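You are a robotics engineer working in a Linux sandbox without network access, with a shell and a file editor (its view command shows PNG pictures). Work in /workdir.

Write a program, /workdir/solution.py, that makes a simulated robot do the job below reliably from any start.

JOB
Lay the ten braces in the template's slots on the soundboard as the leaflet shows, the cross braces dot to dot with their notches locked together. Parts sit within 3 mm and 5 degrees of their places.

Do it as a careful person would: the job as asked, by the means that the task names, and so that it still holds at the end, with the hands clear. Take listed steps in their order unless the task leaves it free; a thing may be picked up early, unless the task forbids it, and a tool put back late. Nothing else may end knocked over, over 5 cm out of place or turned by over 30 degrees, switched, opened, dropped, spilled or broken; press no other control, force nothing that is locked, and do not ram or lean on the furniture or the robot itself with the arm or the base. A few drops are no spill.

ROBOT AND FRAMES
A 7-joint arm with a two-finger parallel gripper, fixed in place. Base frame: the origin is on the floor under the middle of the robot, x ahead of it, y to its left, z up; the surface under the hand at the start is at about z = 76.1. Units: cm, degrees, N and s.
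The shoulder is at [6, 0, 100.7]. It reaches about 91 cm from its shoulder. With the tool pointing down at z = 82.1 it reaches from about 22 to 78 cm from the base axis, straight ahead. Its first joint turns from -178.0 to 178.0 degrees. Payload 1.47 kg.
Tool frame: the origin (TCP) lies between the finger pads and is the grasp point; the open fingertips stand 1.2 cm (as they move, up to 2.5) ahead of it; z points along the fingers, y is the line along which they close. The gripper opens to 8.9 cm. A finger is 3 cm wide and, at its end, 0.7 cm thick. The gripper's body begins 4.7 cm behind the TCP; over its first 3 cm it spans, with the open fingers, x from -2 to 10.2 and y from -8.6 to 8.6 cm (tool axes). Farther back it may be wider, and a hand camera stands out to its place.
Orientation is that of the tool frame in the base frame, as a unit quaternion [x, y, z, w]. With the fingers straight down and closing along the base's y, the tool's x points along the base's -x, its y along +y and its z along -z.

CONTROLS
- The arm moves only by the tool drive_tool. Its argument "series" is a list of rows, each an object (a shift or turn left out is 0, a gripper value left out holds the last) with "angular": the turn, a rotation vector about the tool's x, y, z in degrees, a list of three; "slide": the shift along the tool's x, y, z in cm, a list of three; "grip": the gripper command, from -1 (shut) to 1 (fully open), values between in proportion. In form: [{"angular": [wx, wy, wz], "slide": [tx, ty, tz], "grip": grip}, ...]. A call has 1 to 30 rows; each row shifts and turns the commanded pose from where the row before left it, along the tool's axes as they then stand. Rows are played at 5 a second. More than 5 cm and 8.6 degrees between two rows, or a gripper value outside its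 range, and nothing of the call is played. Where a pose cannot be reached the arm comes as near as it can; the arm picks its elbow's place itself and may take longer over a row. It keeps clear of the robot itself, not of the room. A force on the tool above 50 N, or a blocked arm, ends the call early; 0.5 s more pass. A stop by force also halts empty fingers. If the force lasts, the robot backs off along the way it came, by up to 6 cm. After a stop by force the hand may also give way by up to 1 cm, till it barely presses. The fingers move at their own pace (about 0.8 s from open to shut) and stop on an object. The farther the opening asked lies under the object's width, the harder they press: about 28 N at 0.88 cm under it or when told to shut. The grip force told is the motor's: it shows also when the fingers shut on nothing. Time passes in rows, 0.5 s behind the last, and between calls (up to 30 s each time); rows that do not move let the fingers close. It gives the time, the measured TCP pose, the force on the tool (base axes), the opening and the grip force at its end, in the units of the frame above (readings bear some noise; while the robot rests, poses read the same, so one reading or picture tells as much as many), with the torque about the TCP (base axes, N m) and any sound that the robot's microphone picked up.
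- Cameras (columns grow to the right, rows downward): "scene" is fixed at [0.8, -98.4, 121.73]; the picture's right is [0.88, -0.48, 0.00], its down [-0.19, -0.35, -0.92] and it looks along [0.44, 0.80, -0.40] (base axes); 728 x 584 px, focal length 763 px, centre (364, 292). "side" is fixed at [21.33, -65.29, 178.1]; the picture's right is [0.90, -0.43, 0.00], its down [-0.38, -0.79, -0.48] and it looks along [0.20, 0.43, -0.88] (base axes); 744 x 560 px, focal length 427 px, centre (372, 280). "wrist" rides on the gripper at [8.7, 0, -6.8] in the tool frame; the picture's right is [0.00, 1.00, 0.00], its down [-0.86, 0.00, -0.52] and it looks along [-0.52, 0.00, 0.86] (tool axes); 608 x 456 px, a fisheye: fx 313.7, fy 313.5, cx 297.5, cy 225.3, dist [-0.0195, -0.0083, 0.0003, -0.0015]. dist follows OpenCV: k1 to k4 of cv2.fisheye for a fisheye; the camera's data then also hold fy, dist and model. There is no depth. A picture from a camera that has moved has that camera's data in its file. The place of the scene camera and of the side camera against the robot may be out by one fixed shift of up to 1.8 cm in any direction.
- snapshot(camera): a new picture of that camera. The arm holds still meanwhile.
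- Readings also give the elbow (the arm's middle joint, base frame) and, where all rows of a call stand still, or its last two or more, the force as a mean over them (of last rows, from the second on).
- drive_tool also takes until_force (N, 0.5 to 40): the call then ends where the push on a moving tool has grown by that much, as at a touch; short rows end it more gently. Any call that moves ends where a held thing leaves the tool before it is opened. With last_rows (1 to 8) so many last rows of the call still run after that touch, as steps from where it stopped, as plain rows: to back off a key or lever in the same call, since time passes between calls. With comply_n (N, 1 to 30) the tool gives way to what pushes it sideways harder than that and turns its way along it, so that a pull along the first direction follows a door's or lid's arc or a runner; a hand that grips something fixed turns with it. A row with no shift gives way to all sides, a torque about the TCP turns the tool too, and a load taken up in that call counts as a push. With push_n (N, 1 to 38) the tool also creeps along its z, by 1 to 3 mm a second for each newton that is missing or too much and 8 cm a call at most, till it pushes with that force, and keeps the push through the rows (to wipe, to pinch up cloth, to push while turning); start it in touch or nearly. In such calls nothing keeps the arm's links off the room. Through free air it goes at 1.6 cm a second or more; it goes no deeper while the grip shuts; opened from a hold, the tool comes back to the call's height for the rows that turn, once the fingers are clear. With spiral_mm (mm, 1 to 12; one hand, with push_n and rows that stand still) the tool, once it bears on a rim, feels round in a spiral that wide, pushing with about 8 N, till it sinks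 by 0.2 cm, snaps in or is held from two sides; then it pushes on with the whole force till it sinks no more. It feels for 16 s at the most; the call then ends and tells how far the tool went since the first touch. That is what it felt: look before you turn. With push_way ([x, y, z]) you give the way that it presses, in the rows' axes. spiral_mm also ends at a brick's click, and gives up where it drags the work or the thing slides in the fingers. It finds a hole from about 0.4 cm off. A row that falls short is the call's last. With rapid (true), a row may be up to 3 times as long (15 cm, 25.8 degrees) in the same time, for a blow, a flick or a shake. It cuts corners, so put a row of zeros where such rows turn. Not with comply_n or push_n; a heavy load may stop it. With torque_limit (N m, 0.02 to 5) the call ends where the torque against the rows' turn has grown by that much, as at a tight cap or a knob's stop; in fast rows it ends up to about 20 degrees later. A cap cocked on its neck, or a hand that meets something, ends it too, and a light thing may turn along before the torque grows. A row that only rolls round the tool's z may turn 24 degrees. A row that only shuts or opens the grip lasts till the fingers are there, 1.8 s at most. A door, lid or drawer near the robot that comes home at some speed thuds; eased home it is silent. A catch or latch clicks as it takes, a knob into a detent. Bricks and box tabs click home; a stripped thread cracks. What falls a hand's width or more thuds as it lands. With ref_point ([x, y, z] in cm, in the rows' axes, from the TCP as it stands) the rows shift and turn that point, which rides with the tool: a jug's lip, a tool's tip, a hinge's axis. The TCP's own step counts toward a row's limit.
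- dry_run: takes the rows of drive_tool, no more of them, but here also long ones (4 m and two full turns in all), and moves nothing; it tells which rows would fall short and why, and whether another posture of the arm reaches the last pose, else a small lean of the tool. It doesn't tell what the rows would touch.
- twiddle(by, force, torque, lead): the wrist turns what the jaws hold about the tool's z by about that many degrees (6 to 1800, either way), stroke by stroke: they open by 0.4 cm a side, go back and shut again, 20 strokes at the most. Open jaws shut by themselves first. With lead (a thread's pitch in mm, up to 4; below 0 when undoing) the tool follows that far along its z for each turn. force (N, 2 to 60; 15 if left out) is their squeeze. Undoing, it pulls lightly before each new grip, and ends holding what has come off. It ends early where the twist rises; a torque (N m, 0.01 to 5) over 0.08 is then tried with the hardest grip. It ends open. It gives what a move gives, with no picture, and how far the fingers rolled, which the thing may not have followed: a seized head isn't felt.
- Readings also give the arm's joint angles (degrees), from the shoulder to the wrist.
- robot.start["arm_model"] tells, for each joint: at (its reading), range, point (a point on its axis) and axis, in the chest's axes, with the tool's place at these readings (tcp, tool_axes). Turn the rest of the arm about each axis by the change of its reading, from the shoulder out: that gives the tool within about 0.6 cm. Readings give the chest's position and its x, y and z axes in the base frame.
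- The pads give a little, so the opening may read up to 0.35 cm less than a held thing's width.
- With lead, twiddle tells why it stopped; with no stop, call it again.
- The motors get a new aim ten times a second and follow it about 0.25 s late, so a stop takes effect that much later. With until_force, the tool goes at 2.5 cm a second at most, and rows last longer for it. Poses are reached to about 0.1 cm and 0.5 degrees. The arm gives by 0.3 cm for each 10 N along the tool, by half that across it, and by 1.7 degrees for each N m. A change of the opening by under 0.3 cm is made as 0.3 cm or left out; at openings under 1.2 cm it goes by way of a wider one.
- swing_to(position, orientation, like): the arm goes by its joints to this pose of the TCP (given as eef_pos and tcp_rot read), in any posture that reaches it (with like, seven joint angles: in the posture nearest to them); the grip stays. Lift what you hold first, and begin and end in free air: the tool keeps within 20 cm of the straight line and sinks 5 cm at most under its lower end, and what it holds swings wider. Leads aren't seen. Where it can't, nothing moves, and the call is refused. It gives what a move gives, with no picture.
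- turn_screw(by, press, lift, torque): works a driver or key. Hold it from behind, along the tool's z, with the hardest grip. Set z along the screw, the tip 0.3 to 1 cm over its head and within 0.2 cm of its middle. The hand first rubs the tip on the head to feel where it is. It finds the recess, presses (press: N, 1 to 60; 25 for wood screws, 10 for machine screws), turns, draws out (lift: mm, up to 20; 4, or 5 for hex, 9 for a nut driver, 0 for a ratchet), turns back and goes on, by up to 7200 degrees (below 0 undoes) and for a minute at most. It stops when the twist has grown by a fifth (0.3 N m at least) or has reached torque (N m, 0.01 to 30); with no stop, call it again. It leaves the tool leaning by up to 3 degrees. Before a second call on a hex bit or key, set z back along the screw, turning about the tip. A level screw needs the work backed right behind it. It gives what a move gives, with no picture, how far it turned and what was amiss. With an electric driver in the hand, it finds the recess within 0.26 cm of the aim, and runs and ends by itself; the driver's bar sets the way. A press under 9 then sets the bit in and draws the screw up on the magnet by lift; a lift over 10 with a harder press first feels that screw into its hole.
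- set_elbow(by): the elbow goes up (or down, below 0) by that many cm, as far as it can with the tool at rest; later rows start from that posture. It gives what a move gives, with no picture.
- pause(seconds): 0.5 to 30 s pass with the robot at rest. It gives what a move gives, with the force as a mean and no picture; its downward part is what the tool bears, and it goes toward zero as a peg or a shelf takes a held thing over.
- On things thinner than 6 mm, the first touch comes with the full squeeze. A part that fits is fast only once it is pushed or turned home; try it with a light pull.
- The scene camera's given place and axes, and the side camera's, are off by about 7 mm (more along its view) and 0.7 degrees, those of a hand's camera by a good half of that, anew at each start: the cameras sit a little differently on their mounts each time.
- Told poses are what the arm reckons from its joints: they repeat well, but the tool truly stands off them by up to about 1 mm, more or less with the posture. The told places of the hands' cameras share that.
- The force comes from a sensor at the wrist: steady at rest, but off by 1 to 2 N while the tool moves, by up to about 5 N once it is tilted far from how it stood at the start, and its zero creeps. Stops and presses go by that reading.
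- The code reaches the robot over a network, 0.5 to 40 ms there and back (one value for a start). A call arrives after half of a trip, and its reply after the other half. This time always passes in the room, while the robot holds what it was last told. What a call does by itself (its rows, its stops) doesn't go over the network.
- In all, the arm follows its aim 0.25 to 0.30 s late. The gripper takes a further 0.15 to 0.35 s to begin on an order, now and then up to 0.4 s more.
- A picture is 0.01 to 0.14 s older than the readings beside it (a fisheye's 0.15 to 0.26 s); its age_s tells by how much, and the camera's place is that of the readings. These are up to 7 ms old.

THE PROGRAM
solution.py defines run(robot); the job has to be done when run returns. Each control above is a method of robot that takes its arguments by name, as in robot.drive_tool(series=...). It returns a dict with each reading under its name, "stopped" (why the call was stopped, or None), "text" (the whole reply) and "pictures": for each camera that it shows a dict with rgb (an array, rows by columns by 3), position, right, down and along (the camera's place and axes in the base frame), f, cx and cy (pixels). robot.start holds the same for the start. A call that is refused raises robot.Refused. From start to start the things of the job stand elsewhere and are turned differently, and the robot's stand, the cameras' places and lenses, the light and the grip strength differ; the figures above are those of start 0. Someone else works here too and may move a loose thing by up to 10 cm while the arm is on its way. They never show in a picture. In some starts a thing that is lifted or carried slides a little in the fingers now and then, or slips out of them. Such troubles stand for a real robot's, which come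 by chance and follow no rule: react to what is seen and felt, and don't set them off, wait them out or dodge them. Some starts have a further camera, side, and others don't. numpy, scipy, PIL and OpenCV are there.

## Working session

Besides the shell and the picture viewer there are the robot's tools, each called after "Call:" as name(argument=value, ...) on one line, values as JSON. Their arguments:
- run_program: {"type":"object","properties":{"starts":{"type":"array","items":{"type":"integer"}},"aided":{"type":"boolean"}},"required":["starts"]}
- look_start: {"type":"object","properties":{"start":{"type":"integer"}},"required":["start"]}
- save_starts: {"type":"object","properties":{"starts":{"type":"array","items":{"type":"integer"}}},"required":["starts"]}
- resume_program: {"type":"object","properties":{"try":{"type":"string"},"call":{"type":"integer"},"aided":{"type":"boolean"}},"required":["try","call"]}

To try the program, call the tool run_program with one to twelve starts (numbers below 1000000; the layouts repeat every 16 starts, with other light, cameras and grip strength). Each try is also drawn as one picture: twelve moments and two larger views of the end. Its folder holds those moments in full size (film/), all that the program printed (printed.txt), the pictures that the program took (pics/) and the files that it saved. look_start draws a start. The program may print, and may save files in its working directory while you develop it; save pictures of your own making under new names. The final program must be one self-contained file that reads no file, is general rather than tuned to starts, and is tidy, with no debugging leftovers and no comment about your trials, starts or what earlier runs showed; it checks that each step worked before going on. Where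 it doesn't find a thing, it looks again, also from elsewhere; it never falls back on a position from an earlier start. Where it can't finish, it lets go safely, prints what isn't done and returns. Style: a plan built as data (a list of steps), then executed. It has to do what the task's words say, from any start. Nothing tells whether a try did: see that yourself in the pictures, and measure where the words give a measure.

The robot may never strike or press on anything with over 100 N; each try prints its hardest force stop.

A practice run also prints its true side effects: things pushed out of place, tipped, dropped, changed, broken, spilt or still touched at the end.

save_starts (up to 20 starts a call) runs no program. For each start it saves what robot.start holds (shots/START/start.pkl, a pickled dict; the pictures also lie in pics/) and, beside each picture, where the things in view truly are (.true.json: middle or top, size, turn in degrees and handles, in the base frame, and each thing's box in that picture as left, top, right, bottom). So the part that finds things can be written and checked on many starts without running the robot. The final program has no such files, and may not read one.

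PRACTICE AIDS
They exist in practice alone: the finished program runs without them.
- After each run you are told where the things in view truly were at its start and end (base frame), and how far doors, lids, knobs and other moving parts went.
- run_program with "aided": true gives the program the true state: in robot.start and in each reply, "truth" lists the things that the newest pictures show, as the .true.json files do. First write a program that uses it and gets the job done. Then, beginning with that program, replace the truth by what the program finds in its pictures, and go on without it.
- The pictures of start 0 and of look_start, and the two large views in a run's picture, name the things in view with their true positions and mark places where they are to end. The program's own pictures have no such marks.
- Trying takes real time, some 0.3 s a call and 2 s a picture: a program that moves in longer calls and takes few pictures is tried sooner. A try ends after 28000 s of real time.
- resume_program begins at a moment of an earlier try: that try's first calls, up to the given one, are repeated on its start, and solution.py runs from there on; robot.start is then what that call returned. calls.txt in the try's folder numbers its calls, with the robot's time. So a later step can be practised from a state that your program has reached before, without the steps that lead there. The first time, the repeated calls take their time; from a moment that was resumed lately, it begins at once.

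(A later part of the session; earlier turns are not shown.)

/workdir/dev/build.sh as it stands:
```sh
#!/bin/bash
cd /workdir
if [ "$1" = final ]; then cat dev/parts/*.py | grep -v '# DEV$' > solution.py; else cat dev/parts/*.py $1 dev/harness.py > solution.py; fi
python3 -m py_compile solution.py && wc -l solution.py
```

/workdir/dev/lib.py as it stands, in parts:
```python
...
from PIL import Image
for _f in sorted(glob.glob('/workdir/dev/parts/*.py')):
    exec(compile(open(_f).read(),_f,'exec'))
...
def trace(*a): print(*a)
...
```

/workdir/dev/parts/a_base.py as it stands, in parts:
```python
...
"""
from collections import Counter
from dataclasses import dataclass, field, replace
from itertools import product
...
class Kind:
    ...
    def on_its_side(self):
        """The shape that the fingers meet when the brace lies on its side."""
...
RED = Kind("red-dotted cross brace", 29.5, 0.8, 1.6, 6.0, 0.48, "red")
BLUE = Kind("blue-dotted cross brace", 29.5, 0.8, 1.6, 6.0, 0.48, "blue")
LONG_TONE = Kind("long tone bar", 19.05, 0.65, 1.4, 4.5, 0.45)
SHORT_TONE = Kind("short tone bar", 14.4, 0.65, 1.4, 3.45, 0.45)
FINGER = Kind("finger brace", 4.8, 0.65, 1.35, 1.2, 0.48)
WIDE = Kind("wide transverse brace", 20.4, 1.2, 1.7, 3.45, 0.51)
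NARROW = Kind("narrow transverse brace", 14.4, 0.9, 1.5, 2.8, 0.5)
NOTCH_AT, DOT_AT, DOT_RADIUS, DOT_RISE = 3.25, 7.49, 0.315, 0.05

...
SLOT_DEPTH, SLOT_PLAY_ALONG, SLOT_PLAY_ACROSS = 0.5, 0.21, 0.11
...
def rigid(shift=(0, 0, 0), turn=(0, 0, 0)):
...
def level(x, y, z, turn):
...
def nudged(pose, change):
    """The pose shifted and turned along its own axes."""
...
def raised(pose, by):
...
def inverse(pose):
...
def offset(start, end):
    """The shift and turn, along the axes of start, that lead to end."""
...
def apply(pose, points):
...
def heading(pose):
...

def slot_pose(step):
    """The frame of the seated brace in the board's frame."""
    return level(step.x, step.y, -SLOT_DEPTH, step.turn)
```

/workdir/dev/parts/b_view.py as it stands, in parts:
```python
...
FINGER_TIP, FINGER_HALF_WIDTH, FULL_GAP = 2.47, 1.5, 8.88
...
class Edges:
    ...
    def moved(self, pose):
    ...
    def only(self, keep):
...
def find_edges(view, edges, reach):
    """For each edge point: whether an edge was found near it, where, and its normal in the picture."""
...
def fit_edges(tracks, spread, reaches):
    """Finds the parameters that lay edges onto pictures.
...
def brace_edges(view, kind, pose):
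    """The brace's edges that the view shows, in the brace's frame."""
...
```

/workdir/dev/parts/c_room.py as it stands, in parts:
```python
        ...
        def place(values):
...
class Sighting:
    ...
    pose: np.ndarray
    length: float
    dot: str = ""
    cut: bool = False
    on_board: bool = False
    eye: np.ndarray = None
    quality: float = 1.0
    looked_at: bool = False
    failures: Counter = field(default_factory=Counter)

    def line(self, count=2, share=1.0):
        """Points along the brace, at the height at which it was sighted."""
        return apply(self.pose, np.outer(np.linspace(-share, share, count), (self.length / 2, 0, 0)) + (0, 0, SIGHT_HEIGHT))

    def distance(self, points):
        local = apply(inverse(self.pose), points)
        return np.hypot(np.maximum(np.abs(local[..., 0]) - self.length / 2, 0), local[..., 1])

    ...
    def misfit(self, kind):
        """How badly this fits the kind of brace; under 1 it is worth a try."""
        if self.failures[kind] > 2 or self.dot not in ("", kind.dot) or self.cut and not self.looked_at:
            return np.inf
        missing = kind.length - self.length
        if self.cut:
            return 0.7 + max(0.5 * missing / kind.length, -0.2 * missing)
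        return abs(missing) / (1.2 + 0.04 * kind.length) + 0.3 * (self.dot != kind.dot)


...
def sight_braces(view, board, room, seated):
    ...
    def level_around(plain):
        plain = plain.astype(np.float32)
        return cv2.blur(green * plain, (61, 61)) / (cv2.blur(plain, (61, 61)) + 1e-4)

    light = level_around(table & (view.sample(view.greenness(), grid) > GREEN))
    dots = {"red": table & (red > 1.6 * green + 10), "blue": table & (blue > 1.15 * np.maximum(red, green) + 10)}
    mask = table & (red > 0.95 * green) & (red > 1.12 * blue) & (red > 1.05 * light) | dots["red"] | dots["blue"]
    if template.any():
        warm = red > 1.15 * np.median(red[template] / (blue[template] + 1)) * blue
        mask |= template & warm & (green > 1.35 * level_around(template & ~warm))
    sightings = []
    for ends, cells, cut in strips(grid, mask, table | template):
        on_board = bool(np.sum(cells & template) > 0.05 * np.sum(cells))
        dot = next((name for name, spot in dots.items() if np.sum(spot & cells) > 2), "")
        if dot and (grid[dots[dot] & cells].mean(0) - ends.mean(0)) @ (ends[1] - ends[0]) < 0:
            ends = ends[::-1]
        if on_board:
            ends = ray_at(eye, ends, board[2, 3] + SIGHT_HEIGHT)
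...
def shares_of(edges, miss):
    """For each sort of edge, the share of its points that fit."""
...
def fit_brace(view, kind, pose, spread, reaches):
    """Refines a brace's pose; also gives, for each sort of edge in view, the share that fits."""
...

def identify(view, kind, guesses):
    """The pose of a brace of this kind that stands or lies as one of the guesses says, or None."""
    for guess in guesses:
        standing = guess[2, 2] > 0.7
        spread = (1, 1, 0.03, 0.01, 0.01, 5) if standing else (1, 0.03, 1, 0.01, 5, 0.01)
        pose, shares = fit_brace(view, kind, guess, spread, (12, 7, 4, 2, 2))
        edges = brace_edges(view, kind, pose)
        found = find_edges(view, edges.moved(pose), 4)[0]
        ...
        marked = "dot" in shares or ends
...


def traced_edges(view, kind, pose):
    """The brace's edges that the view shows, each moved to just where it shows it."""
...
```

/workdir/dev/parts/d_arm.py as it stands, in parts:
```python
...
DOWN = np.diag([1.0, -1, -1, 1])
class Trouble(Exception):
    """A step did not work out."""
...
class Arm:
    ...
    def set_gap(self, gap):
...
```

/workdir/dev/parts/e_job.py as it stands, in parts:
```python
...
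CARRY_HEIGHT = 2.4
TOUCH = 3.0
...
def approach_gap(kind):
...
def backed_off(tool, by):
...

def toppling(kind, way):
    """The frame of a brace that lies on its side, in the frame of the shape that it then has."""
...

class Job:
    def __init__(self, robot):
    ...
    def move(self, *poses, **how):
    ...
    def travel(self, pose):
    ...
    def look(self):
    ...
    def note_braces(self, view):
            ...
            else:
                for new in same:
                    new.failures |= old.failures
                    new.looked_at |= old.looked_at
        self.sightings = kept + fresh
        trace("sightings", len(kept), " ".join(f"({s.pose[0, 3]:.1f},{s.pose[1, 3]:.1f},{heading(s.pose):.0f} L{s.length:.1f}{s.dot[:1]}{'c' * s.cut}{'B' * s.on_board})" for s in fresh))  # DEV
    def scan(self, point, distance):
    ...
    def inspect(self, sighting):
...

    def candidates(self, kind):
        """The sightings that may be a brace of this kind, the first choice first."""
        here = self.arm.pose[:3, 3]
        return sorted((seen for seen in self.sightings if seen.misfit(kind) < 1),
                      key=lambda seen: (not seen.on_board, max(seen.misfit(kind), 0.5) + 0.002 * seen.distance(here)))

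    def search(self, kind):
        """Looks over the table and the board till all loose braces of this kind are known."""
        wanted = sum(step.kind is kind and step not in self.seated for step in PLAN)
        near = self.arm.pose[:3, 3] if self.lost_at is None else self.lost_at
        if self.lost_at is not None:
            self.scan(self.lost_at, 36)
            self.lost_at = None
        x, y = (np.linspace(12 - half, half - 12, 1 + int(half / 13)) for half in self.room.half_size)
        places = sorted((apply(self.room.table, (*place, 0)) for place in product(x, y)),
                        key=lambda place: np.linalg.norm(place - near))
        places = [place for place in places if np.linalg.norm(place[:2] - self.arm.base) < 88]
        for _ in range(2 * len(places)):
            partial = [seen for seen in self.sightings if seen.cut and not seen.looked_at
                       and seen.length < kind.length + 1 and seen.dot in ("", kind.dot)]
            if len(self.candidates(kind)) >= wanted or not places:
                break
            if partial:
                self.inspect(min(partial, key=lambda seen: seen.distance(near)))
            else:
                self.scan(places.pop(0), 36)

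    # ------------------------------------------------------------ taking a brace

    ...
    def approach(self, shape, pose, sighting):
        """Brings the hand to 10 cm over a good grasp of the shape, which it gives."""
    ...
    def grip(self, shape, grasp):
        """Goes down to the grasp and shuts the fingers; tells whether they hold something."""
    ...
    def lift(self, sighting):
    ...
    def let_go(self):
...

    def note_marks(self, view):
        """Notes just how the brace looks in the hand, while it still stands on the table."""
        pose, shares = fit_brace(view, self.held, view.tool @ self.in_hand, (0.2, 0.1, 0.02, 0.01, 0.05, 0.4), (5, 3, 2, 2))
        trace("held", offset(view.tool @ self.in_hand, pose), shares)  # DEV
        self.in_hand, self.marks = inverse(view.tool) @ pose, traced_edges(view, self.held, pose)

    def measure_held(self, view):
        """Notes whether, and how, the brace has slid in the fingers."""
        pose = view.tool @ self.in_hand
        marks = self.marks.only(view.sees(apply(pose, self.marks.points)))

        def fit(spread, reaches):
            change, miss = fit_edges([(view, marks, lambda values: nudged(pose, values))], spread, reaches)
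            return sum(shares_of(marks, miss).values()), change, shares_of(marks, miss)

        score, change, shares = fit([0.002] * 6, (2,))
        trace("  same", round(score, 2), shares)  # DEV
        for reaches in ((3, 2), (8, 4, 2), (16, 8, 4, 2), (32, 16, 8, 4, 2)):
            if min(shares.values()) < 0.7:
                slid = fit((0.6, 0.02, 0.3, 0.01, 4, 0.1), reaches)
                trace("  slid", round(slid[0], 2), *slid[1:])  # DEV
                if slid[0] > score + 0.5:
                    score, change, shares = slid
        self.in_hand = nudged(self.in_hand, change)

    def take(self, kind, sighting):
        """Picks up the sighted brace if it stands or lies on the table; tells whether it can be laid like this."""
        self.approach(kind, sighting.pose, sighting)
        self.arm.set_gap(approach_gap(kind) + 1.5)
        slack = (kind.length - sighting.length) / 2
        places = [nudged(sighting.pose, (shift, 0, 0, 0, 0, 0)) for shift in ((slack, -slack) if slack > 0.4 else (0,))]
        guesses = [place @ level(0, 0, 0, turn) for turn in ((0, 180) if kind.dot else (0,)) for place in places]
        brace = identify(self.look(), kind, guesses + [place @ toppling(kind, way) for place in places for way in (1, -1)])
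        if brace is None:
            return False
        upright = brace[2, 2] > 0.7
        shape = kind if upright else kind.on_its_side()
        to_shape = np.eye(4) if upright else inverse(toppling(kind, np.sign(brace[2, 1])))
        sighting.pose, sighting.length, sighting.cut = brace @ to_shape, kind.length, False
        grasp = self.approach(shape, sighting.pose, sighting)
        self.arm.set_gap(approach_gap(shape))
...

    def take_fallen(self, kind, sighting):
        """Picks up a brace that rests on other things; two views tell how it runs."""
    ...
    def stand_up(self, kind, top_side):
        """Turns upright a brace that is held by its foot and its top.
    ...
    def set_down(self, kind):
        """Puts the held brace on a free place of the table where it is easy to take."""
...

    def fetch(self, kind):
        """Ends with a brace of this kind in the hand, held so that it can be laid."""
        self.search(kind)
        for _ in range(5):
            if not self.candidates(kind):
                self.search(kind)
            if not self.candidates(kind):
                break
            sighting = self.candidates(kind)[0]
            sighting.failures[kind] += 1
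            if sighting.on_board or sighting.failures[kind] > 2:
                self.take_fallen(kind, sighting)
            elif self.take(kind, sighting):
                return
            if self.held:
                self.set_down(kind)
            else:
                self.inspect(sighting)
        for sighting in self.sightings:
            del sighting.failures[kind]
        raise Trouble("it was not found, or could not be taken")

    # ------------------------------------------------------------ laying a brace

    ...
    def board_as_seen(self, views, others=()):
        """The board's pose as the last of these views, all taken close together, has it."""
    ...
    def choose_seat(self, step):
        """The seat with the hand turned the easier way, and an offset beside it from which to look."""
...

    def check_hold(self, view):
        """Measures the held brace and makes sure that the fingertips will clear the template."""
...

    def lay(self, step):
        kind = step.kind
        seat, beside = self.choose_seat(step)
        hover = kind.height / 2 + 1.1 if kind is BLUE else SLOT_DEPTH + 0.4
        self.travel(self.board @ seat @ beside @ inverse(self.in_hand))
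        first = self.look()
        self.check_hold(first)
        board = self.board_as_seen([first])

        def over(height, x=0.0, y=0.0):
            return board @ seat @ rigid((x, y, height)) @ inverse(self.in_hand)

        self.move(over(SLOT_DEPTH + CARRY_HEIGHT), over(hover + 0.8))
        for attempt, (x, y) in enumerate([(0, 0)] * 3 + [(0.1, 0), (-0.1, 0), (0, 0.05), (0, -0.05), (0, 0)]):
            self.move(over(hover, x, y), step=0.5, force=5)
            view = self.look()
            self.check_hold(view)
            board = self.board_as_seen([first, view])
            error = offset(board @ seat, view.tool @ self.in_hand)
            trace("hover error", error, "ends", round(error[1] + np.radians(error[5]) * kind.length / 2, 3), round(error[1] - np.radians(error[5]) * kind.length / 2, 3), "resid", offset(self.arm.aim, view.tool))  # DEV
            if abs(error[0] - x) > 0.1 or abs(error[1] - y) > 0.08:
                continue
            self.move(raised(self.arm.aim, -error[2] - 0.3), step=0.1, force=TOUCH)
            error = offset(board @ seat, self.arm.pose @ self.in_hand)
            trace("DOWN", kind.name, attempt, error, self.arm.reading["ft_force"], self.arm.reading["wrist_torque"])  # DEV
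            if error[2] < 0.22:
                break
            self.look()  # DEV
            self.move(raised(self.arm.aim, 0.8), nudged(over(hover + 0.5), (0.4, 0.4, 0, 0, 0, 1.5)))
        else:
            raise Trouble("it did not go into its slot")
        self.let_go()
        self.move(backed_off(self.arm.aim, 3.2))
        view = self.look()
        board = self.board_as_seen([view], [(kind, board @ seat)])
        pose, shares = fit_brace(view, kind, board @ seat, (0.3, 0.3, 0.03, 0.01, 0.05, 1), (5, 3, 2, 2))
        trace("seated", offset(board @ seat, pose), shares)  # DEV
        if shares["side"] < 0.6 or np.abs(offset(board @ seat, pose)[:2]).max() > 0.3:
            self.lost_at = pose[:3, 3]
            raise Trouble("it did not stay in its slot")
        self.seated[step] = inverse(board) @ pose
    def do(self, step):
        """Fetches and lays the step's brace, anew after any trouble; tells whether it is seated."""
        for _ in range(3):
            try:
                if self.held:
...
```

View /tmp/a.png

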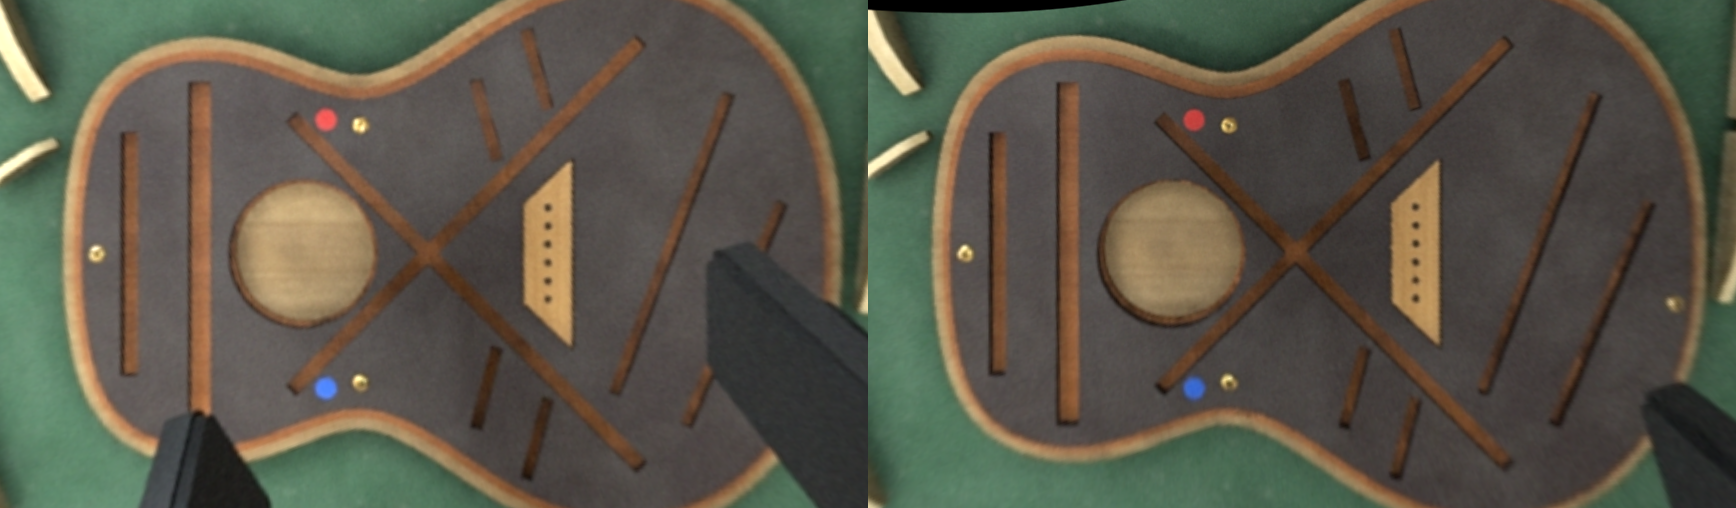

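```bash
cd /workdir; cat > dev/ed.py <<'E'
def sub(f,a,b):
    s=open(f).read(); assert s.count(a)==1,(f,a,s.count(a)); open(f,'w').write(s.replace(a,b))
def between(f,a,b,new):
    s=open(f).read(); i=s.index(a); j=s.index(b,i+1) if b else len(s); open(f,'w').write(s[:i]+new+s[j:])
A,B,C,D,E=('/workdir/dev/parts/'+n+'.py' for n in ('a_base','b_view','c_room','d_arm','e_job'))
E
python3 - <<'EOF'
exec(open('/workdir/dev/ed.py').read())
sub(A,'from collections import Counter\n','')
sub(A,'dataclass, field, replace','dataclass, replace')
sub(A,'NOTCH_AT, DOT_AT, DOT_RADIUS','KINDS = (RED, BLUE, LONG_TONE, SHORT_TONE, FINGER, WIDE, NARROW)\nNOTCH_AT, DOT_AT, DOT_RADIUS')
sub(C,'''    failures: Counter = field(default_factory=Counter)
''','''    kind: Kind = None
    tries: int = 0
''')
sub(C,'''        if self.failures[kind] > 2 or self.dot not in ("", kind.dot) or self.cut and not self.looked_at:''',
'''        if self.kind not in (None, kind) or self.dot not in ("", kind.dot) or self.cut and not self.looked_at:''')
sub(C,'''        mask |= template & warm & (green > 1.35 * level_around(template & ~warm))''',
'''        pale = green > 0.8 * np.median(green[template] / (red[template] + 1)) * red
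        mask |= template & warm & pale & (green > 1.35 * level_around(template & ~warm))''')
between(C,'def identify','def traced_edges','''def guesses_at(sighting, kind):
    """How a brace of this kind may stand or lie where it was sighted."""
    slack = (kind.length - sighting.length) / 2
    places = [sighting.pose @ rigid((shift, 0, 0)) for shift in ((slack, -slack) if slack > 0.4 else (0,))]
    return ([place @ level(0, 0, 0, turn) for turn in ((0, 180) if kind.dot else (0,)) for place in places]
            + [place @ toppling(kind, way) for place in places for way in (1, -1)])


def identify(view, kind, guesses):
    """The pose of a brace of this kind that stands or lies as one of the guesses says, or None."""
    for guess in guesses:
        standing = guess[2, 2] > 0.7
        spread = (1, 1, 0.03, 0.01, 0.01, 5) if standing else (1, 0.03, 1, 0.01, 5, 0.01)
        pose, shares = fit_brace(view, kind, guess, spread, (12, 7, 4, 2, 2))
        trace("  identify", kind.name, standing, pose[:3, 3], round(heading(pose), 2), shares)  # DEV
        if shares.get("side", 0) > 0.7 and min(shares.get("taper", 1), shares.get("dot", 1)) > 0.55:
            edges = brace_edges(view, kind, pose)
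            found = find_edges(view, edges.moved(pose), 4)[0]
            ends = [found[edges.tags == tag].mean() > 0.5 for tag in ("front", "back") if tag in shares]
            if all(ends) and (ends or "dot" in shares):
                return pose
    return None


''')
s=open(E).read(); i=s.index('def toppling'); j=s.index('class Job'); top=s[i:j]; open(E,'w').write(s[:i]+s[j:])
sub(A,'def slot_pose',top+'def slot_pose')
sub(E,'''                for new in same:
                    new.failures |= old.failures
                    new.looked_at |= old.looked_at''','''                for new in same:
                    new.tries, new.looked_at = max(new.tries, old.tries), new.looked_at or old.looked_at
                    if abs(new.length - old.length) < 1.5:
                        new.kind = old.kind''')
between(E,'    def candidates','    # ------------------------------------------------------------ taking','''    def candidates(self, kind):
        """The sightings that may be a brace of this kind, the first choice first."""
        here = self.arm.pose[:3, 3]
        return sorted((seen for seen in self.sightings if seen.misfit(kind) < 1 and seen.tries < 4),
                      key=lambda seen: (seen.tries // 2, not seen.on_board,
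                                        max(seen.misfit(kind), 0.5) + 0.002 * seen.distance(here)))

    def search(self, kind):
        """Looks over the table and the board till a promising brace of this kind is known."""
        near = self.arm.pose[:3, 3] if self.lost_at is None else self.lost_at
        if self.lost_at is not None:
            self.scan(self.lost_at, 36)
            self.lost_at = None
        x, y = (np.linspace(12 - half, half - 12, 1 + int(half / 13)) for half in self.room.half_size)
        places = sorted((apply(self.room.table, (*place, 0)) for place in product(x, y)),
                        key=lambda place: np.linalg.norm(place - near))
        places = [place for place in places if np.linalg.norm(place[:2] - self.arm.base) < 88]
        for _ in range(2 * len(places)):
            partial = [seen for seen in self.sightings if seen.cut and not seen.looked_at
                       and seen.length < kind.length + 1 and seen.dot in ("", kind.dot)]
            if any(seen.tries < 2 for seen in self.candidates(kind)) or not places:
                break
            if partial:
                self.inspect(min(partial, key=lambda seen: seen.distance(near)))
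            else:
                self.scan(places.pop(0), 36)

''')
between(E,'    def note_marks','    def take_fallen','''    def note_marks(self, view):
        """Notes just how the part of the brace that sticks out of the fingers looks, while it is still on the table."""
        pose, shares = fit_brace(view, self.held, view.tool @ self.in_hand, (0.2, 0.1, 0.02, 0.01, 0.05, 0.4), (5, 3, 2, 2))
        trace("held", offset(view.tool @ self.in_hand, pose), shares)  # DEV
        self.in_hand = inverse(view.tool) @ pose
        marks = traced_edges(view, self.held, pose)
        self.marks = marks.only(apply(self.in_hand, marks.points)[:, 0] > FINGER_HALF_WIDTH)

    def measure_held(self, view):
        """Notes how the brace has slid in the fingers; tells whether it has stayed put, or all but."""
        pose = view.tool @ self.in_hand

        def fit(spread, reaches):
            change, miss = fit_edges([(view, self.marks, lambda values: nudged(pose, values))], spread, reaches)
            return change, shares_of(self.marks, miss)

        change, shares = fit([0.002] * 6, (2,))
        trace("  same", shares)  # DEV
        for reaches in ((3, 2), (8, 4, 2), (16, 8, 4, 2), (32, 16, 8, 4, 2)):
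            if min(shares.values()) < 0.55:
                change, shares = fit((0.6, 0.02, 0.3, 0.01, 4, 0.1), reaches)
                trace("  slid", change, shares)  # DEV
        if min(shares.values()) < 0.55:
            return False
        self.in_hand = nudged(self.in_hand, change)
        return np.all(np.abs(change) < (0.15, 0.1, 0.1, 1, 0.5, 1))

    def take(self, kind, sighting):
        """Picks up the sighted brace if it stands or lies on the table; tells whether it can be laid like this."""
        self.approach(kind, sighting.pose, sighting)
        self.arm.set_gap(approach_gap(kind) + 1.5)
        view = self.look()
        brace = identify(view, kind, guesses_at(sighting, kind))
        if brace is None:
            others = [other for other in KINDS if other is not kind and sighting.misfit(other) < 1]
            sighting.kind = next((other for other in others if identify(view, other, guesses_at(sighting, other)) is not None), None)
            return False
        upright = brace[2, 2] > 0.7
        shape = kind if upright else kind.on_its_side()
        to_shape = np.eye(4) if upright else inverse(toppling(kind, np.sign(brace[2, 1])))
        sighting.pose, sighting.length, sighting.cut = brace @ to_shape, kind.length, False
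        grasp = self.approach(shape, sighting.pose, sighting)
        self.arm.set_gap(approach_gap(shape))
        if self.move(backed_off(grasp.tool, 6), backed_off(grasp.tool, 2.5)):
            raise Trouble("the hand did not get to it")
        again = identify(self.look(), kind, [brace])
        if again is None:
            self.move(backed_off(grasp.tool, 10))
            return False
        grasp.tool = again @ inverse(brace) @ grasp.tool
        if not self.grip(shape, grasp):
            return False
        if abs(self.arm.gap - shape.width) > 0.12:
            self.let_go()
            return False
        if upright and grasp.fit_to_lay:
            self.note_marks(self.look())
        top_side = np.sign(grasp.tool[:3, 1] @ brace[:3, 2])
        self.lift(sighting)
        if not upright and abs(self.in_hand[0, 3]) < 0.8 and abs(self.in_hand[2, 0]) < 0.12:
            self.stand_up(kind, top_side)
        return grasp.fit_to_lay

''')
between(E,'    def fetch','    # ------------------------------------------------------------ laying','''    def fetch(self, kind):
        """Ends with a brace of this kind in the hand, held so that it can be laid."""
        for _ in range(8):
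            self.search(kind)
            if not self.candidates(kind):
                break
            sighting = self.candidates(kind)[0]
            if sighting.on_board or sighting.tries >= 2:
                self.take_fallen(kind, sighting)
            elif self.take(kind, sighting):
                return
            if self.held:
                self.set_down(kind)
            elif sighting.kind in (None, kind):
                sighting.tries += 1
                self.inspect(sighting)
        for sighting in self.sightings:
            sighting.tries, sighting.kind = 0, None
        raise Trouble("it was not found, or could not be taken")

''')
between(E,'    def check_hold','    def do(','''    def lay(self, step):
        kind = step.kind
        seat, beside = self.choose_seat(step)
        hover = kind.height / 2 + 1.1 if kind is BLUE else SLOT_DEPTH + 0.4
        self.travel(self.board @ seat @ beside @ inverse(self.in_hand))
        first = self.look()
        board = self.board_as_seen([first])

        def over(height, x=0.0, y=0.0):
            return board @ seat @ rigid((x, y, height)) @ inverse(self.in_hand)

        self.move(over(SLOT_DEPTH + CARRY_HEIGHT))
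        for attempt, (x, y) in enumerate([(0, 0), (0, 0), (-0.06, 0), (0.06, 0), (0, 0.05), (0, -0.05), (-0.14, 0), (0.14, 0)]):
            self.move(over(hover, x, y), step=0.5, force=5)
            for corrections_left in (3, 2, 1, 0):
                view = self.look()
                if not self.measure_held(view):
                    raise Trouble("it has slid in the fingers")
                board = self.board_as_seen([first, view])
                error = offset(board @ seat @ rigid((x, y, 0)), view.tool @ self.in_hand)
                trace("hover error", error, "ends", round(error[1] + np.radians(error[5]) * kind.length / 2, 3), round(error[1] - np.radians(error[5]) * kind.length / 2, 3), "resid", offset(self.arm.aim, view.tool))  # DEV
                at_ends = abs(error[1]) + abs(np.radians(error[5])) * kind.length / 2
                if abs(error[0]) < 0.06 and at_ends < 0.07 or not corrections_left:
                    break
                self.move(over(hover, x, y) @ inverse(view.tool) @ self.arm.aim, step=0.5, force=5)
            self.move(raised(self.arm.aim, -error[2] - 0.3), step=0.1, force=TOUCH)
            error = offset(board @ seat, self.arm.pose @ self.in_hand)
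            trace("DOWN", kind.name, attempt, error, self.arm.reading["ft_force"], self.arm.reading["wrist_torque"])  # DEV
            if error[2] < 0.25:
                break
            self.look()  # DEV
            self.move(raised(self.arm.aim, 0.8), over(hover + 0.5, x, y))
        else:
            raise Trouble("it did not go into its slot")
        self.let_go()
        self.move(backed_off(self.arm.aim, 3.2))
        view = self.look()
        board = self.board_as_seen([view], [(kind, board @ seat)])
        pose, shares = fit_brace(view, kind, board @ seat, (0.3, 0.3, 0.03, 0.01, 0.05, 1), (5, 3, 2, 2))
        trace("seated", offset(board @ seat, pose), shares)  # DEV
        if shares["side"] < 0.6 or np.abs(offset(board @ seat, pose)[:2]).max() > 0.3:
            self.lost_at = pose[:3, 3]
            raise Trouble("it did not stay in its slot")
        self.seated[step] = inverse(board) @ pose

''')
sub(E,'        for _ in range(3):\n            try:','        for _ in range(5):\n            try:')
EOF
dev/build.sh
cat > dev/rep.sh <<'E'
#!/bin/bash
# brief report of a batch
for d in /workdir/runs/$1_start*; do echo "--- $(basename $d) $(tail -1 $d/trace.txt)"; grep -E "TROUBLE|slid |thud|fallen|set down|turned|Error|STOPPED" $d/trace.txt | grep -v "push on\|until_force" | cut -c1-150 | head -${2:-12}; echo "blocked: $(grep DOWN $d/trace.txt | grep -E ' [1-9] \[' | awk '{print $3,$6=="["?$5:$5 $6}' | cut -c1-12 | tr '\n' ';')"; done
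E
chmod +x dev/rep.sh
```

```text
1616 solution.py
```

Call:
run_program(starts=[7,8,9,10,11,12,13,14], aided=true)

```text
start 7: the program ran to its end; ended at 622 s after 508 calls; force stops 0; side effects: none; picture: runs/015_start7/film.png
truly, at the start (base frame, cm): red-dotted cross brace middle [40.5, 35.0, 74.8], turned 0.0 degrees; blue-dotted cross brace middle [42.6, 31.8, 74.8], turned 178.0 degrees; long tone bar middle [40.9, 44.4, 74.7], turned 170.0 degrees; short tone bar middle [64.0, -36.8, 74.7], turned -128.0 degrees; wide transverse brace middle [37.9, -46.3, 74.8], turned -172.0 degrees; narrow transverse brace middle [38.1, -25.8, 74.7], turned -4.0 degrees; finger brace middle [29.1, -31.9, 74.7], turned -78.0 degrees; finger brace middle [50.2, -28.8, 74.7], turned -132.0 degrees; finger brace middle [47.1, -21.8, 74.7], turned 9.0 degrees; finger brace middle [26.8, -23.8, 74.7], turned 31.0 degrees; leaflet middle [71.1, 16.0, 87.3], turned -86.0 degrees
truly, at the end (base frame, cm): red-dotted cross brace middle [39.2, 5.8, 76.9], turned -45.0 degrees; blue-dotted cross brace middle [43.8, 5.8, 76.9], turned -135.0 degrees; long tone bar middle [42.1, 18.1, 76.8], turned -159.0 degrees; short tone bar middle [38.0, 21.9, 76.8], turned -157.0 degrees; wide transverse brace middle [41.5, -10.2, 76.9], turned 180.0 degrees; narrow transverse brace middle [41.6, -14.4, 76.8], turned 0.0 degrees; finger brace middle [49.6, 7.0, 76.8], turned -15.0 degrees; finger brace middle [52.6, 10.1, 76.8], turned 165.0 degrees; finger brace middle [33.5, 7.0, 76.8], turned 15.0 degrees; finger brace middle [30.5, 10.0, 76.8], turned 15.0 degrees; leaflet middle [71.1, 16.0, 87.3], turned -86.0 degrees

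start 8: the program ran to its end; ended at 552 s after 433 calls; force stops 0; side effects: none; picture: runs/015_start8/film.png
truly, at the start (base frame, cm): red-dotted cross brace middle [48.6, 17.3, 74.8], turned -2.0 degrees; blue-dotted cross brace middle [36.8, 25.2, 74.8], turned 7.0 degrees; long tone bar middle [50.6, 33.1, 74.7], turned 157.0 degrees; short tone bar middle [36.4, -59.5, 74.7], turned -45.0 degrees; wide transverse brace middle [58.4, -47.1, 74.8], turned 0.0 degrees; narrow transverse brace middle [51.2, -39.8, 74.7], turned -1.0 degrees; finger brace middle [24.2, -33.2, 74.7], turned 105.0 degrees; finger brace middle [30.1, -35.0, 74.7], turned 168.0 degrees; finger brace middle [38.9, -39.7, 74.7], turned -127.0 degrees; finger brace middle [33.8, -44.2, 74.7], turned -9.0 degrees
truly, at the end (base frame, cm): red-dotted cross brace middle [39.2, -9.3, 76.9], turned -45.0 degrees; blue-dotted cross brace middle [43.8, -9.3, 76.9], turned -135.0 degrees; long tone bar middle [42.1, 3.1, 76.8], turned -159.0 degrees; short tone bar middle [38.0, 6.9, 76.8], turned 23.0 degrees; wide transverse brace middle [41.6, -25.2, 76.9], turned 0.0 degrees; narrow transverse brace middle [41.6, -29.4, 76.8], turned 0.0 degrees; finger brace middle [52.6, -5.0, 76.8], turned 164.0 degrees; finger brace middle [33.5, -8.0, 76.8], turned -166.0 degrees; finger brace middle [30.3, -5.0, 76.8], turned -166.0 degrees; finger brace middle [49.6, -8.0, 76.8], turned -15.0 degrees; leaflet middle [73.5, -9.6, 87.3], turned -75.0 degrees
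The short tone bar: it has slid in the fingers.

start 9: the program ran to its end; ended at 392 s after 307 calls; force stops 0; side effects: none; picture: runs/015_start9/film.png
truly, at the start (base frame, cm): red-dotted cross brace middle [14.8, 59.3, 74.8], turned -134.0 degrees; blue-dotted cross brace middle [15.8, 68.1, 74.8], turned 40.0 degrees; long tone bar middle [4.6, 71.4, 74.7], turned -127.0 degrees; short tone bar middle [62.7, 2.1, 74.7], turned 41.0 degrees; wide transverse brace middle [62.0, 8.2, 74.8], turned 46.0 degrees; narrow transverse brace middle [71.1, 38.2, 74.7], turned 53.0 degrees; finger brace middle [61.3, 18.3, 74.7], turned -23.0 degrees; finger brace middle [32.9, 15.2, 74.7], turned 139.0 degrees; finger brace middle [53.7, 13.5, 74.7], turned 41.0 degrees; finger brace middle [72.8, 3.9, 74.7], turned 35.0 degrees
truly, at the end (base frame, cm): red-dotted cross brace middle [34.2, 35.3, 76.9], turned 0.0 degrees; blue-dotted cross brace middle [37.5, 38.5, 76.9], turned -90.0 degrees; long tone bar middle [27.6, 46.1, 76.8], turned -114.0 degrees; short tone bar middle [21.9, 45.8, 76.8], turned 68.0 degrees; wide transverse brace middle [47.3, 25.7, 76.9], turned 45.0 degrees; narrow transverse brace middle [50.2, 22.8, 76.8], turned 45.0 degrees; finger brace middle [25.1, 32.2, 76.8], turned 60.0 degrees; finger brace middle [40.7, 47.9, 76.8], turned -150.0 degrees; finger brace middle [29.3, 32.1, 76.8], turned 60.0 degrees; finger brace middle [40.7, 43.5, 76.8], turned 29.0 degrees; leaflet middle [56.1, 65.6, 87.3], turned -37.0 degrees

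start 10: the program ran to its end; ended at 667 s after 522 calls; force stops 0; side effects: none; picture: runs/015_start10/film.png
truly, at the start (base frame, cm): red-dotted cross brace middle [46.4, 16.8, 74.8], turned 7.0 degrees; blue-dotted cross brace middle [47.0, 24.1, 74.8], turned -6.0 degrees; long tone bar middle [67.7, 34.6, 74.7], turned 112.0 degrees; short tone bar middle [32.3, -43.0, 74.7], turned -63.0 degrees; wide transverse brace middle [63.0, -17.6, 74.8], turned 81.0 degrees; narrow transverse brace middle [42.6, -49.0, 74.7], turned 53.0 degrees; finger brace middle [47.9, -63.5, 74.7], turned 137.0 degrees; finger brace middle [60.3, -39.6, 74.7], turned 21.0 degrees; finger brace middle [30.1, -31.6, 74.7], turned -35.0 degrees; finger brace middle [64.9, -49.8, 74.7], turned -66.0 degrees; leaflet middle [79.7, -15.0, 87.3], turned -94.0 degrees
truly, at the end (base frame, cm): red-dotted cross brace middle [44.2, -9.3, 76.9], turned -45.0 degrees; blue-dotted cross brace middle [48.8, -9.3, 76.9], turned -135.0 degrees; long tone bar middle [47.2, 3.1, 76.8], turned 21.0 degrees; short tone bar middle [43.0, 6.8, 76.8], turned 23.0 degrees; wide transverse brace middle [46.5, -25.2, 76.9], turned -180.0 degrees; narrow transverse brace middle [46.6, -29.4, 76.8], turned -180.0 degrees; finger brace middle [54.6, -8.0, 76.8], turned 164.0 degrees; finger brace middle [38.5, -8.0, 76.8], turned 15.0 degrees; finger brace middle [57.6, -5.0, 76.8], turned -16.0 degrees; finger brace middle [35.4, -5.0, 76.8], turned 15.0 degrees; leaflet middle [79.7, -15.0, 87.3], turned -94.0 degrees
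The short tone bar: it has slid in the fingers.

start 11: the program ran to its end; ended at 606 s after 467 calls; force stops 0; side effects: none; picture: runs/015_start11/film.png
truly, at the start (base frame, cm): red-dotted cross brace middle [10.0, 64.5, 74.8], turned 63.0 degrees; blue-dotted cross brace middle [-0.5, 72.2, 74.8], turned 23.0 degrees; long tone bar middle [18.1, 59.9, 74.7], turned 46.0 degrees; short tone bar middle [55.8, 40.5, 74.7], turned 151.0 degrees; wide transverse brace middle [73.7, 30.7, 74.8], turned -116.0 degrees; narrow transverse brace middle [79.4, 5.5, 74.7], turned 38.0 degrees; finger brace middle [54.8, -4.2, 74.7], turned -95.0 degrees; finger brace middle [58.6, 18.1, 74.7], turned 77.0 degrees; finger brace middle [64.9, -3.7, 74.7], turned 118.0 degrees; finger brace middle [52.5, 11.4, 74.7], turned -9.0 degrees
truly, at the end (base frame, cm): red-dotted cross brace middle [34.2, 35.3, 76.9], turned 0.0 degrees; blue-dotted cross brace middle [37.5, 38.6, 76.9], turned -90.0 degrees; long tone bar middle [27.6, 46.2, 76.8], turned 66.0 degrees; short tone bar middle [21.9, 45.9, 76.8], turned -112.0 degrees; wide transverse brace middle [47.2, 25.7, 76.9], turned 45.0 degrees; narrow transverse brace middle [50.2, 22.7, 76.8], turned 45.0 degrees; finger brace middle [40.7, 43.6, 76.8], turned -149.0 degrees; finger brace middle [25.0, 32.2, 76.8], turned 61.0 degrees; finger brace middle [40.7, 47.8, 76.8], turned -149.0 degrees; finger brace middle [29.4, 32.2, 76.8], turned 61.0 degrees; leaflet middle [59.9, 62.7, 87.3], turned -58.0 degrees

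start 12: the program ran to its end; ended at 680 s after 504 calls; force stops 0; side effects: none; picture: runs/015_start12/film.png
truly, at the start (base frame, cm): red-dotted cross brace middle [45.6, 47.3, 74.8], turned -166.0 degrees; blue-dotted cross brace middle [48.2, 28.0, 74.8], turned 4.0 degrees; long tone bar middle [54.1, 23.3, 74.7], turned -2.0 degrees; short tone bar middle [63.7, -43.7, 74.7], turned 6.0 degrees; wide transverse brace middle [48.6, -33.6, 74.8], turned -7.0 degrees; narrow transverse brace middle [58.8, -56.1, 74.7], turned -90.0 degrees; finger brace middle [41.9, -43.6, 74.7], turned -164.0 degrees; finger brace middle [29.9, -13.2, 74.7], turned 115.0 degrees; finger brace middle [36.1, -51.7, 74.7], turned -178.0 degrees; finger brace middle [53.1, -43.0, 74.7], turned -77.0 degrees
truly, at the end (base frame, cm): red-dotted cross brace middle [44.2, -4.2, 76.9], turned -45.0 degrees; blue-dotted cross brace middle [48.8, -4.2, 76.9], turned -135.0 degrees; long tone bar middle [47.1, 8.1, 76.8], turned 21.0 degrees; short tone bar middle [43.0, 11.8, 76.8], turned 23.0 degrees; wide transverse brace middle [48.6, -33.6, 74.8], turned -7.0 degrees; narrow transverse brace middle [58.8, -56.1, 74.7], turned -90.0 degrees; finger brace middle [38.5, -3.0, 76.8], turned -165.0 degrees; finger brace middle [32.6, -31.3, 74.7], turned 115.0 degrees; finger brace middle [35.5, 0.0, 76.8], turned -165.0 degrees; finger brace middle [54.6, -3.0, 76.8], turned -15.0 degrees; leaflet middle [83.5, -5.4, 87.3], turned -71.0 degrees
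The finger brace: it was not found, or could not be taken.
The finger brace: the hand cannot get at it.
The finger brace: the hand cannot get at it.
The finger brace: the hand cannot get at it.
The finger brace: the hand cannot get at it.
The finger brace: the hand cannot get at it.

start 13: the program ran to its end; ended at 966 s after 773 calls; force stops 0; side effects: none; picture: runs/015_start13/film.png
truly, at the start (base frame, cm): red-dotted cross brace middle [22.8, 57.9, 74.8], turned 49.0 degrees; blue-dotted cross brace middle [17.0, 60.0, 74.8], turned 47.0 degrees; long tone bar middle [7.7, 65.5, 74.7], turned -173.0 degrees; short tone bar middle [74.7, -2.8, 74.7], turned -146.0 degrees; wide transverse brace middle [65.6, 13.8, 74.8], turned -85.0 degrees; narrow transverse brace middle [78.9, 7.3, 74.7], turned -134.0 degrees; finger brace middle [65.5, -6.8, 74.7], turned -42.0 degrees; finger brace middle [42.5, 4.5, 74.7], turned 136.0 degrees; finger brace middle [30.7, 18.7, 74.7], turned 145.0 degrees; finger brace middle [59.5, 1.2, 74.7], turned 156.0 degrees; leaflet middle [65.9, 59.4, 87.3], turned -34.0 degrees
truly, at the end (base frame, cm): red-dotted cross brace middle [37.8, 31.8, 76.9], turned 0.0 degrees; blue-dotted cross brace middle [41.0, 35.0, 76.9], turned -90.0 degrees; long tone bar middle [31.1, 42.6, 76.8], turned -114.0 degrees; short tone bar middle [25.5, 42.3, 76.8], turned -112.0 degrees; wide transverse brace middle [50.8, 22.2, 76.9], turned -135.0 degrees; narrow transverse brace middle [53.7, 19.2, 76.8], turned 45.0 degrees; finger brace middle [44.2, 40.0, 76.8], turned 30.0 degrees; finger brace middle [44.3, 44.3, 76.8], turned -150.0 degrees; finger brace middle [32.9, 28.7, 76.8], turned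 -119.0 degrees; finger brace middle [28.6, 28.6, 76.8], turned -120.0 degrees; leaflet middle [65.9, 59.4, 87.3], turned -34.0 degrees
The finger brace: it was not found, or could not be taken.
The finger brace: it has slid in the fingers.
The narrow transverse brace: it did not go into its slot.

start 14: the program ran to its end; ended at 1399 s after 1068 calls; force stops 0; side effects: none; picture: runs/015_start14/film.png
truly, at the start (base frame, cm): red-dotted cross brace middle [42.9, 36.8, 74.8], turned 1.0 degrees; blue-dotted cross brace middle [44.7, 55.9, 74.8], turned 26.0 degrees; long tone bar middle [42.0, 43.7, 74.7], turned -21.0 degrees; short tone bar middle [55.2, -33.1, 74.7], turned -33.0 degrees; wide transverse brace middle [66.7, -16.8, 74.8], turned -86.0 degrees; narrow transverse brace middle [41.4, -39.7, 74.7], turned -70.0 degrees; finger brace middle [31.4, -18.4, 74.7], turned 135.0 degrees; finger brace middle [38.6, -25.5, 74.7], turned 91.0 degrees; finger brace middle [29.4, -4.7, 74.7], turned -44.0 degrees; finger brace middle [34.4, -34.0, 74.7], turned 116.0 degrees; leaflet middle [77.1, 16.6, 87.3], turned -87.0 degrees
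truly, at the end (base frame, cm): red-dotted cross brace middle [44.2, 5.8, 76.9], turned -45.0 degrees; blue-dotted cross brace middle [48.7, 5.8, 76.9], turned -135.0 degrees; long tone bar middle [47.2, 18.1, 76.8], turned 21.0 degrees; short tone bar middle [43.0, 21.8, 76.8], turned 23.0 degrees; wide transverse brace middle [66.7, -16.8, 74.8], turned -86.0 degrees; narrow transverse brace middle [41.4, -39.7, 74.7], turned -70.0 degrees; finger brace middle [35.5, 10.0, 76.8], turned -165.0 degrees; finger brace middle [54.6, 7.0, 76.8], turned 165.0 degrees; finger brace middle [38.6, 7.0, 76.8], turned 14.0 degrees; finger brace middle [76.5, -37.2, 74.3], turned 64.0 degrees; leaflet middle [77.1, 16.6, 87.3], turned -87.0 degrees
The finger brace: it slipped out of the fingers.
The finger brace: it slipped out of the fingers.
The finger brace: it was not found, or could not be taken.
The finger brace: it was not found, or could not be taken.
The finger brace: it was not found, or could not be taken.
```

```bash
cd /workdir; dev/rep.sh 015 10
```

```text
--- 015_start10 [522|143] END real 808 cpu 42
[114|33]   slid [-0.003 -0.014  0.124 -0.    -1.291 -0.051] {front:1.00 side:1.00}
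[114|33] TROUBLE it has slid in the fingers
[114|33] set down [37.031 15.816 73.959] 23.299878252424833
[309|88] fallen [ 32.071 -33.116  75.079] [ 28.076 -30.358  75.212]
[318|88] set down [ 36.14  -37.683  73.959] -34.69294025608349
[404|112] fallen [ 38.098 -39.087  75.055] [ 34.104 -36.324  75.245]
[413|112] set down [ 33.086 -37.748  73.959] 25.449994185823
blocked: finger 1;finger 2[-0.;wide brace1;wide brace2;
--- 015_start11 [467|124] END real 685 cpu 39
[117|37] fallen [-13.86   66.519  75.027] [12.827 77.713 75.017]
[127|37] set down [ 2.346 66.055 73.84 ] 22.746353062973213
[365|102] fallen [66.06  -5.814 74.904] [63.823 -1.562 74.893]
[374|102] set down [64.905 -3.715 73.84 ] -62.006090830651786
blocked: finger 1;finger 2[-0.;
--- 015_start12 [504|134] END real 757 cpu 55
[283|79] fallen [ 30.979 -15.76   74.949] [ 28.949 -11.342  75.076]
[292|79] set down [ 32.952 -31.541  73.99 ] -65.24936616216353
[375|102] fallen [ 33.855 -33.564  75.022] [ 31.829 -29.153  75.035]
[384|102] set down [ 32.781 -31.371  73.99 ] -65.34630326649757
[390|102] TROUBLE it was not found, or could not be taken
[492|130] TROUBLE the hand cannot get at it
[492|130] TROUBLE the hand cannot get at it
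[492|130] TROUBLE the hand cannot get at it
[492|130] TROUBLE the hand cannot get at it
[492|130] TROUBLE the hand cannot get at it
blocked: red-dotted b;red-dotted b;finger 1[-0.;
--- 015_start13 [773|211] END real 1087 cpu 56
[229|62] TROUBLE it was not found, or could not be taken
[399|109] fallen [61.733  0.261 75.017] [57.363  2.208 75.032]
[408|109] set down [59.555  1.137 73.968] -24.12535317354998
[532|145] fallen [67.283 -8.36  75.005] [63.719 -5.13  75.011]
[541|145] set down [65.514 -6.716 73.968] -42.09148162542537
[609|163]   slid [-0.046  0.005 -0.184  0.     1.359  0.01 ] {foot:1.00 front:1.00 side:1.00}
[609|163] TROUBLE it has slid in the fingers
[609|163] set down [56.231 44.234 73.968] 29.869978067661943
[728|200] TROUBLE it did not go into its slot
[728|200] set down [59.835 13.236 73.968] 45.229819343915736
blocked: red-dotted b;red-dotted b;finger 1[-0.;finger 1;finger 2[-0.;narrow brace;narrow brace;narrow brace;narrow brace;narrow brace;narrow brace;narrow brace;
--- 015_start14 [1068|284] END real 1581 cpu 140
[306|89] fallen [ 35.48  -36.248  74.884] [ 33.443 -31.902  74.895]
[315|89] set down [ 34.471 -34.085  73.926] -64.83669238938843
[335|92] STOPPED swing_to the held thing left the tool; the commanded pose is now the measured one
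[335|92] TROUBLE it slipped out of the fingers
[348|96] fallen [51.755 -7.454 77.427] [51.278 -4.59  76.558]
[367|99] fallen [51.962 -7.459 77.258] [51.238 -4.46  76.649]
[431|116] fallen [52.131 -7.398 77.246] [51.185 -4.234 76.698]
[441|116] set down [ 54.53  -23.63   73.926] -73.2826385451639
[472|120] turned 1.37
[477|121] set down [ 50.408 -24.77   73.926] -109.63088286644978
blocked: short bar1;short bar2;short bar3;short bar4;short bar5;finger 1[-0.;
--- 015_start7 [508|134] END real 757 cpu 30
[316|90] fallen [ 48.659 -14.439  77.175] [ 34.568 -14.463  77.286]
[326|90] set down [ 41.589 -23.45   73.897] -0.0006875527918880509
[360|98] set down [ 43.3   -22.978  73.897] 5.9326059836316
[414|113] fallen [ 48.62  -14.412  77.21 ] [ 34.55  -14.485  77.273]
[424|113] set down [ 41.601 -23.445  73.897] 0.22884087263035055
[456|120] set down [ 43.321 -22.999  73.897] 6.033388455655002
blocked: narrow brace;
--- 015_start8 [433|114] END real 636 cpu 31
[135|40]   slid [-0.039 -0.009 -0.043  0.    -1.353  0.056] {front:1.00 side:1.00}
[135|40] TROUBLE it has slid in the fingers
[135|40] set down [31.862 15.721 73.842] 23.027096336996692
[334|92] fallen [ 24.815 -35.599  74.888] [ 23.604 -30.943  74.894]
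[344|92] set down [ 27.274 -36.255  73.842] -75.2070447202375
blocked: blue-dotted ;blue-dotted ;
--- 015_start9 [307|86] END real 477 cpu 21
blocked: blue-dotted ;
```

```bash
cd /workdir; cat > dev/tr.sh <<'E'
#!/bin/bash
awk -F'[][|]' -v a=$2 -v b=$3 '$2>=a && $2<=b' /workdir/runs/$1/trace.txt | grep -v "${4:-push on}" | grep -v "STOPPED drive_tool the push" | sed 's/  */ /g' | cut -c1-${5:-170}
E
chmod +x dev/tr.sh; dev/tr.sh 015_start7 255 330 "same\|board seen\|hover" | head -40; grep -c . runs/015_start7/trace.txt; grep "=====" runs/015_start7/trace.txt
```

```text
[261|73] DOWN wide transverse brace 0 [ 0.093 -0.025 0.192 0.138 -0.028 0.161] [0.6, -0.2, 0.9] [0.0, -0.01, 0.01]
[265|74] seated [-0.065 0.062 0.165 0. 0.011 -0.017] {back:1.00 front:1.00 side:1.00}
[265|74] ===== narrow transverse brace 337.0
[265|74] grasp 0.07 True [-2.2 0. -3.12 0. 0. 0. ] [ -0. -0. -180.] [-37.145 13.555 0. 137.563 -0.007 28.877 -33.183]
[269|75] identify narrow transverse brace True [ 38.144 -25.796 74.012] 175.85 {back:1.00 front:1.00 side:1.00}
[269|75] grasp 0.07 True [-2.2 0. -3.12 0. 0. 0. ] [ 0. -0. -180.] [-37.063 13.586 0. 137.239 -0.008 29.172 -32.912]
[272|76] identify narrow transverse brace True [ 38.08 -25.84 74.02] 175.9 {back:0.80 foot:1.00 front:1.00 side:1.00}
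[274|76] closed None 0.86 [ 0.013 -0.039 -0.06 0.005 0.115 -0.204] [0.4, -0.2, 0.7]
[275|77] held [ 0.008 -0.056 0.014 0. 0.007 -0.153] {back:1.00 foot:1.00 front:1.00 side:0.89}
[286|80] DOWN narrow transverse brace 0 [ 0.035 -0.098 0.542 0.249 -0.024 0.263] [0.3, -0.1, 1.1] [0.03, 0.08, 0.01]
[293|83] DOWN narrow transverse brace 1 [ 0.012 -0.068 0.116 -0.229 0.107 -0.253] [0.3, -0.4, 0.9] [0.04, 0.05, 0.02]
[307|87] sightings 0 (46.8,-14.3,-170 L4.6cB)
[310|88] sightings 0 (41.8,-14.4,180 L14.1B)
[316|90] fallen [ 48.659 -14.439 77.175] [ 34.568 -14.463 77.286]
[316|90] grasp 0.04 False [ 0. 0. -2.59 0. 0. 0. ] [ -0. -0. -180.] [-22.001 3.644 0. 146.128 -0.34 30.643 -21.814]
[324|90] closed None 0.86 [ 0.016 -0.021 0.031 -0.228 0.108 0.102] [0.3, -0.6, 0.4]
[326|90] set down [ 41.589 -23.45 73.897] -0.0006875527918880509
[330|90] set [ 0.065 0.01 -0.644 -0. -0.229 -0.23 ]
290
[21|7] ===== red-dotted cross brace 32.8
[54|17] ===== blue-dotted cross brace 78.6
[77|23] ===== long tone bar 113.4
[100|29] ===== short tone bar 140.6
[128|36] ===== finger brace 175.6
[151|42] ===== finger brace 202.3
[176|49] ===== finger brace 231.4
[213|59] ===== finger brace 275.0
[236|65] ===== wide transverse brace 303.7
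[265|74] ===== narrow transverse brace 337.0
```

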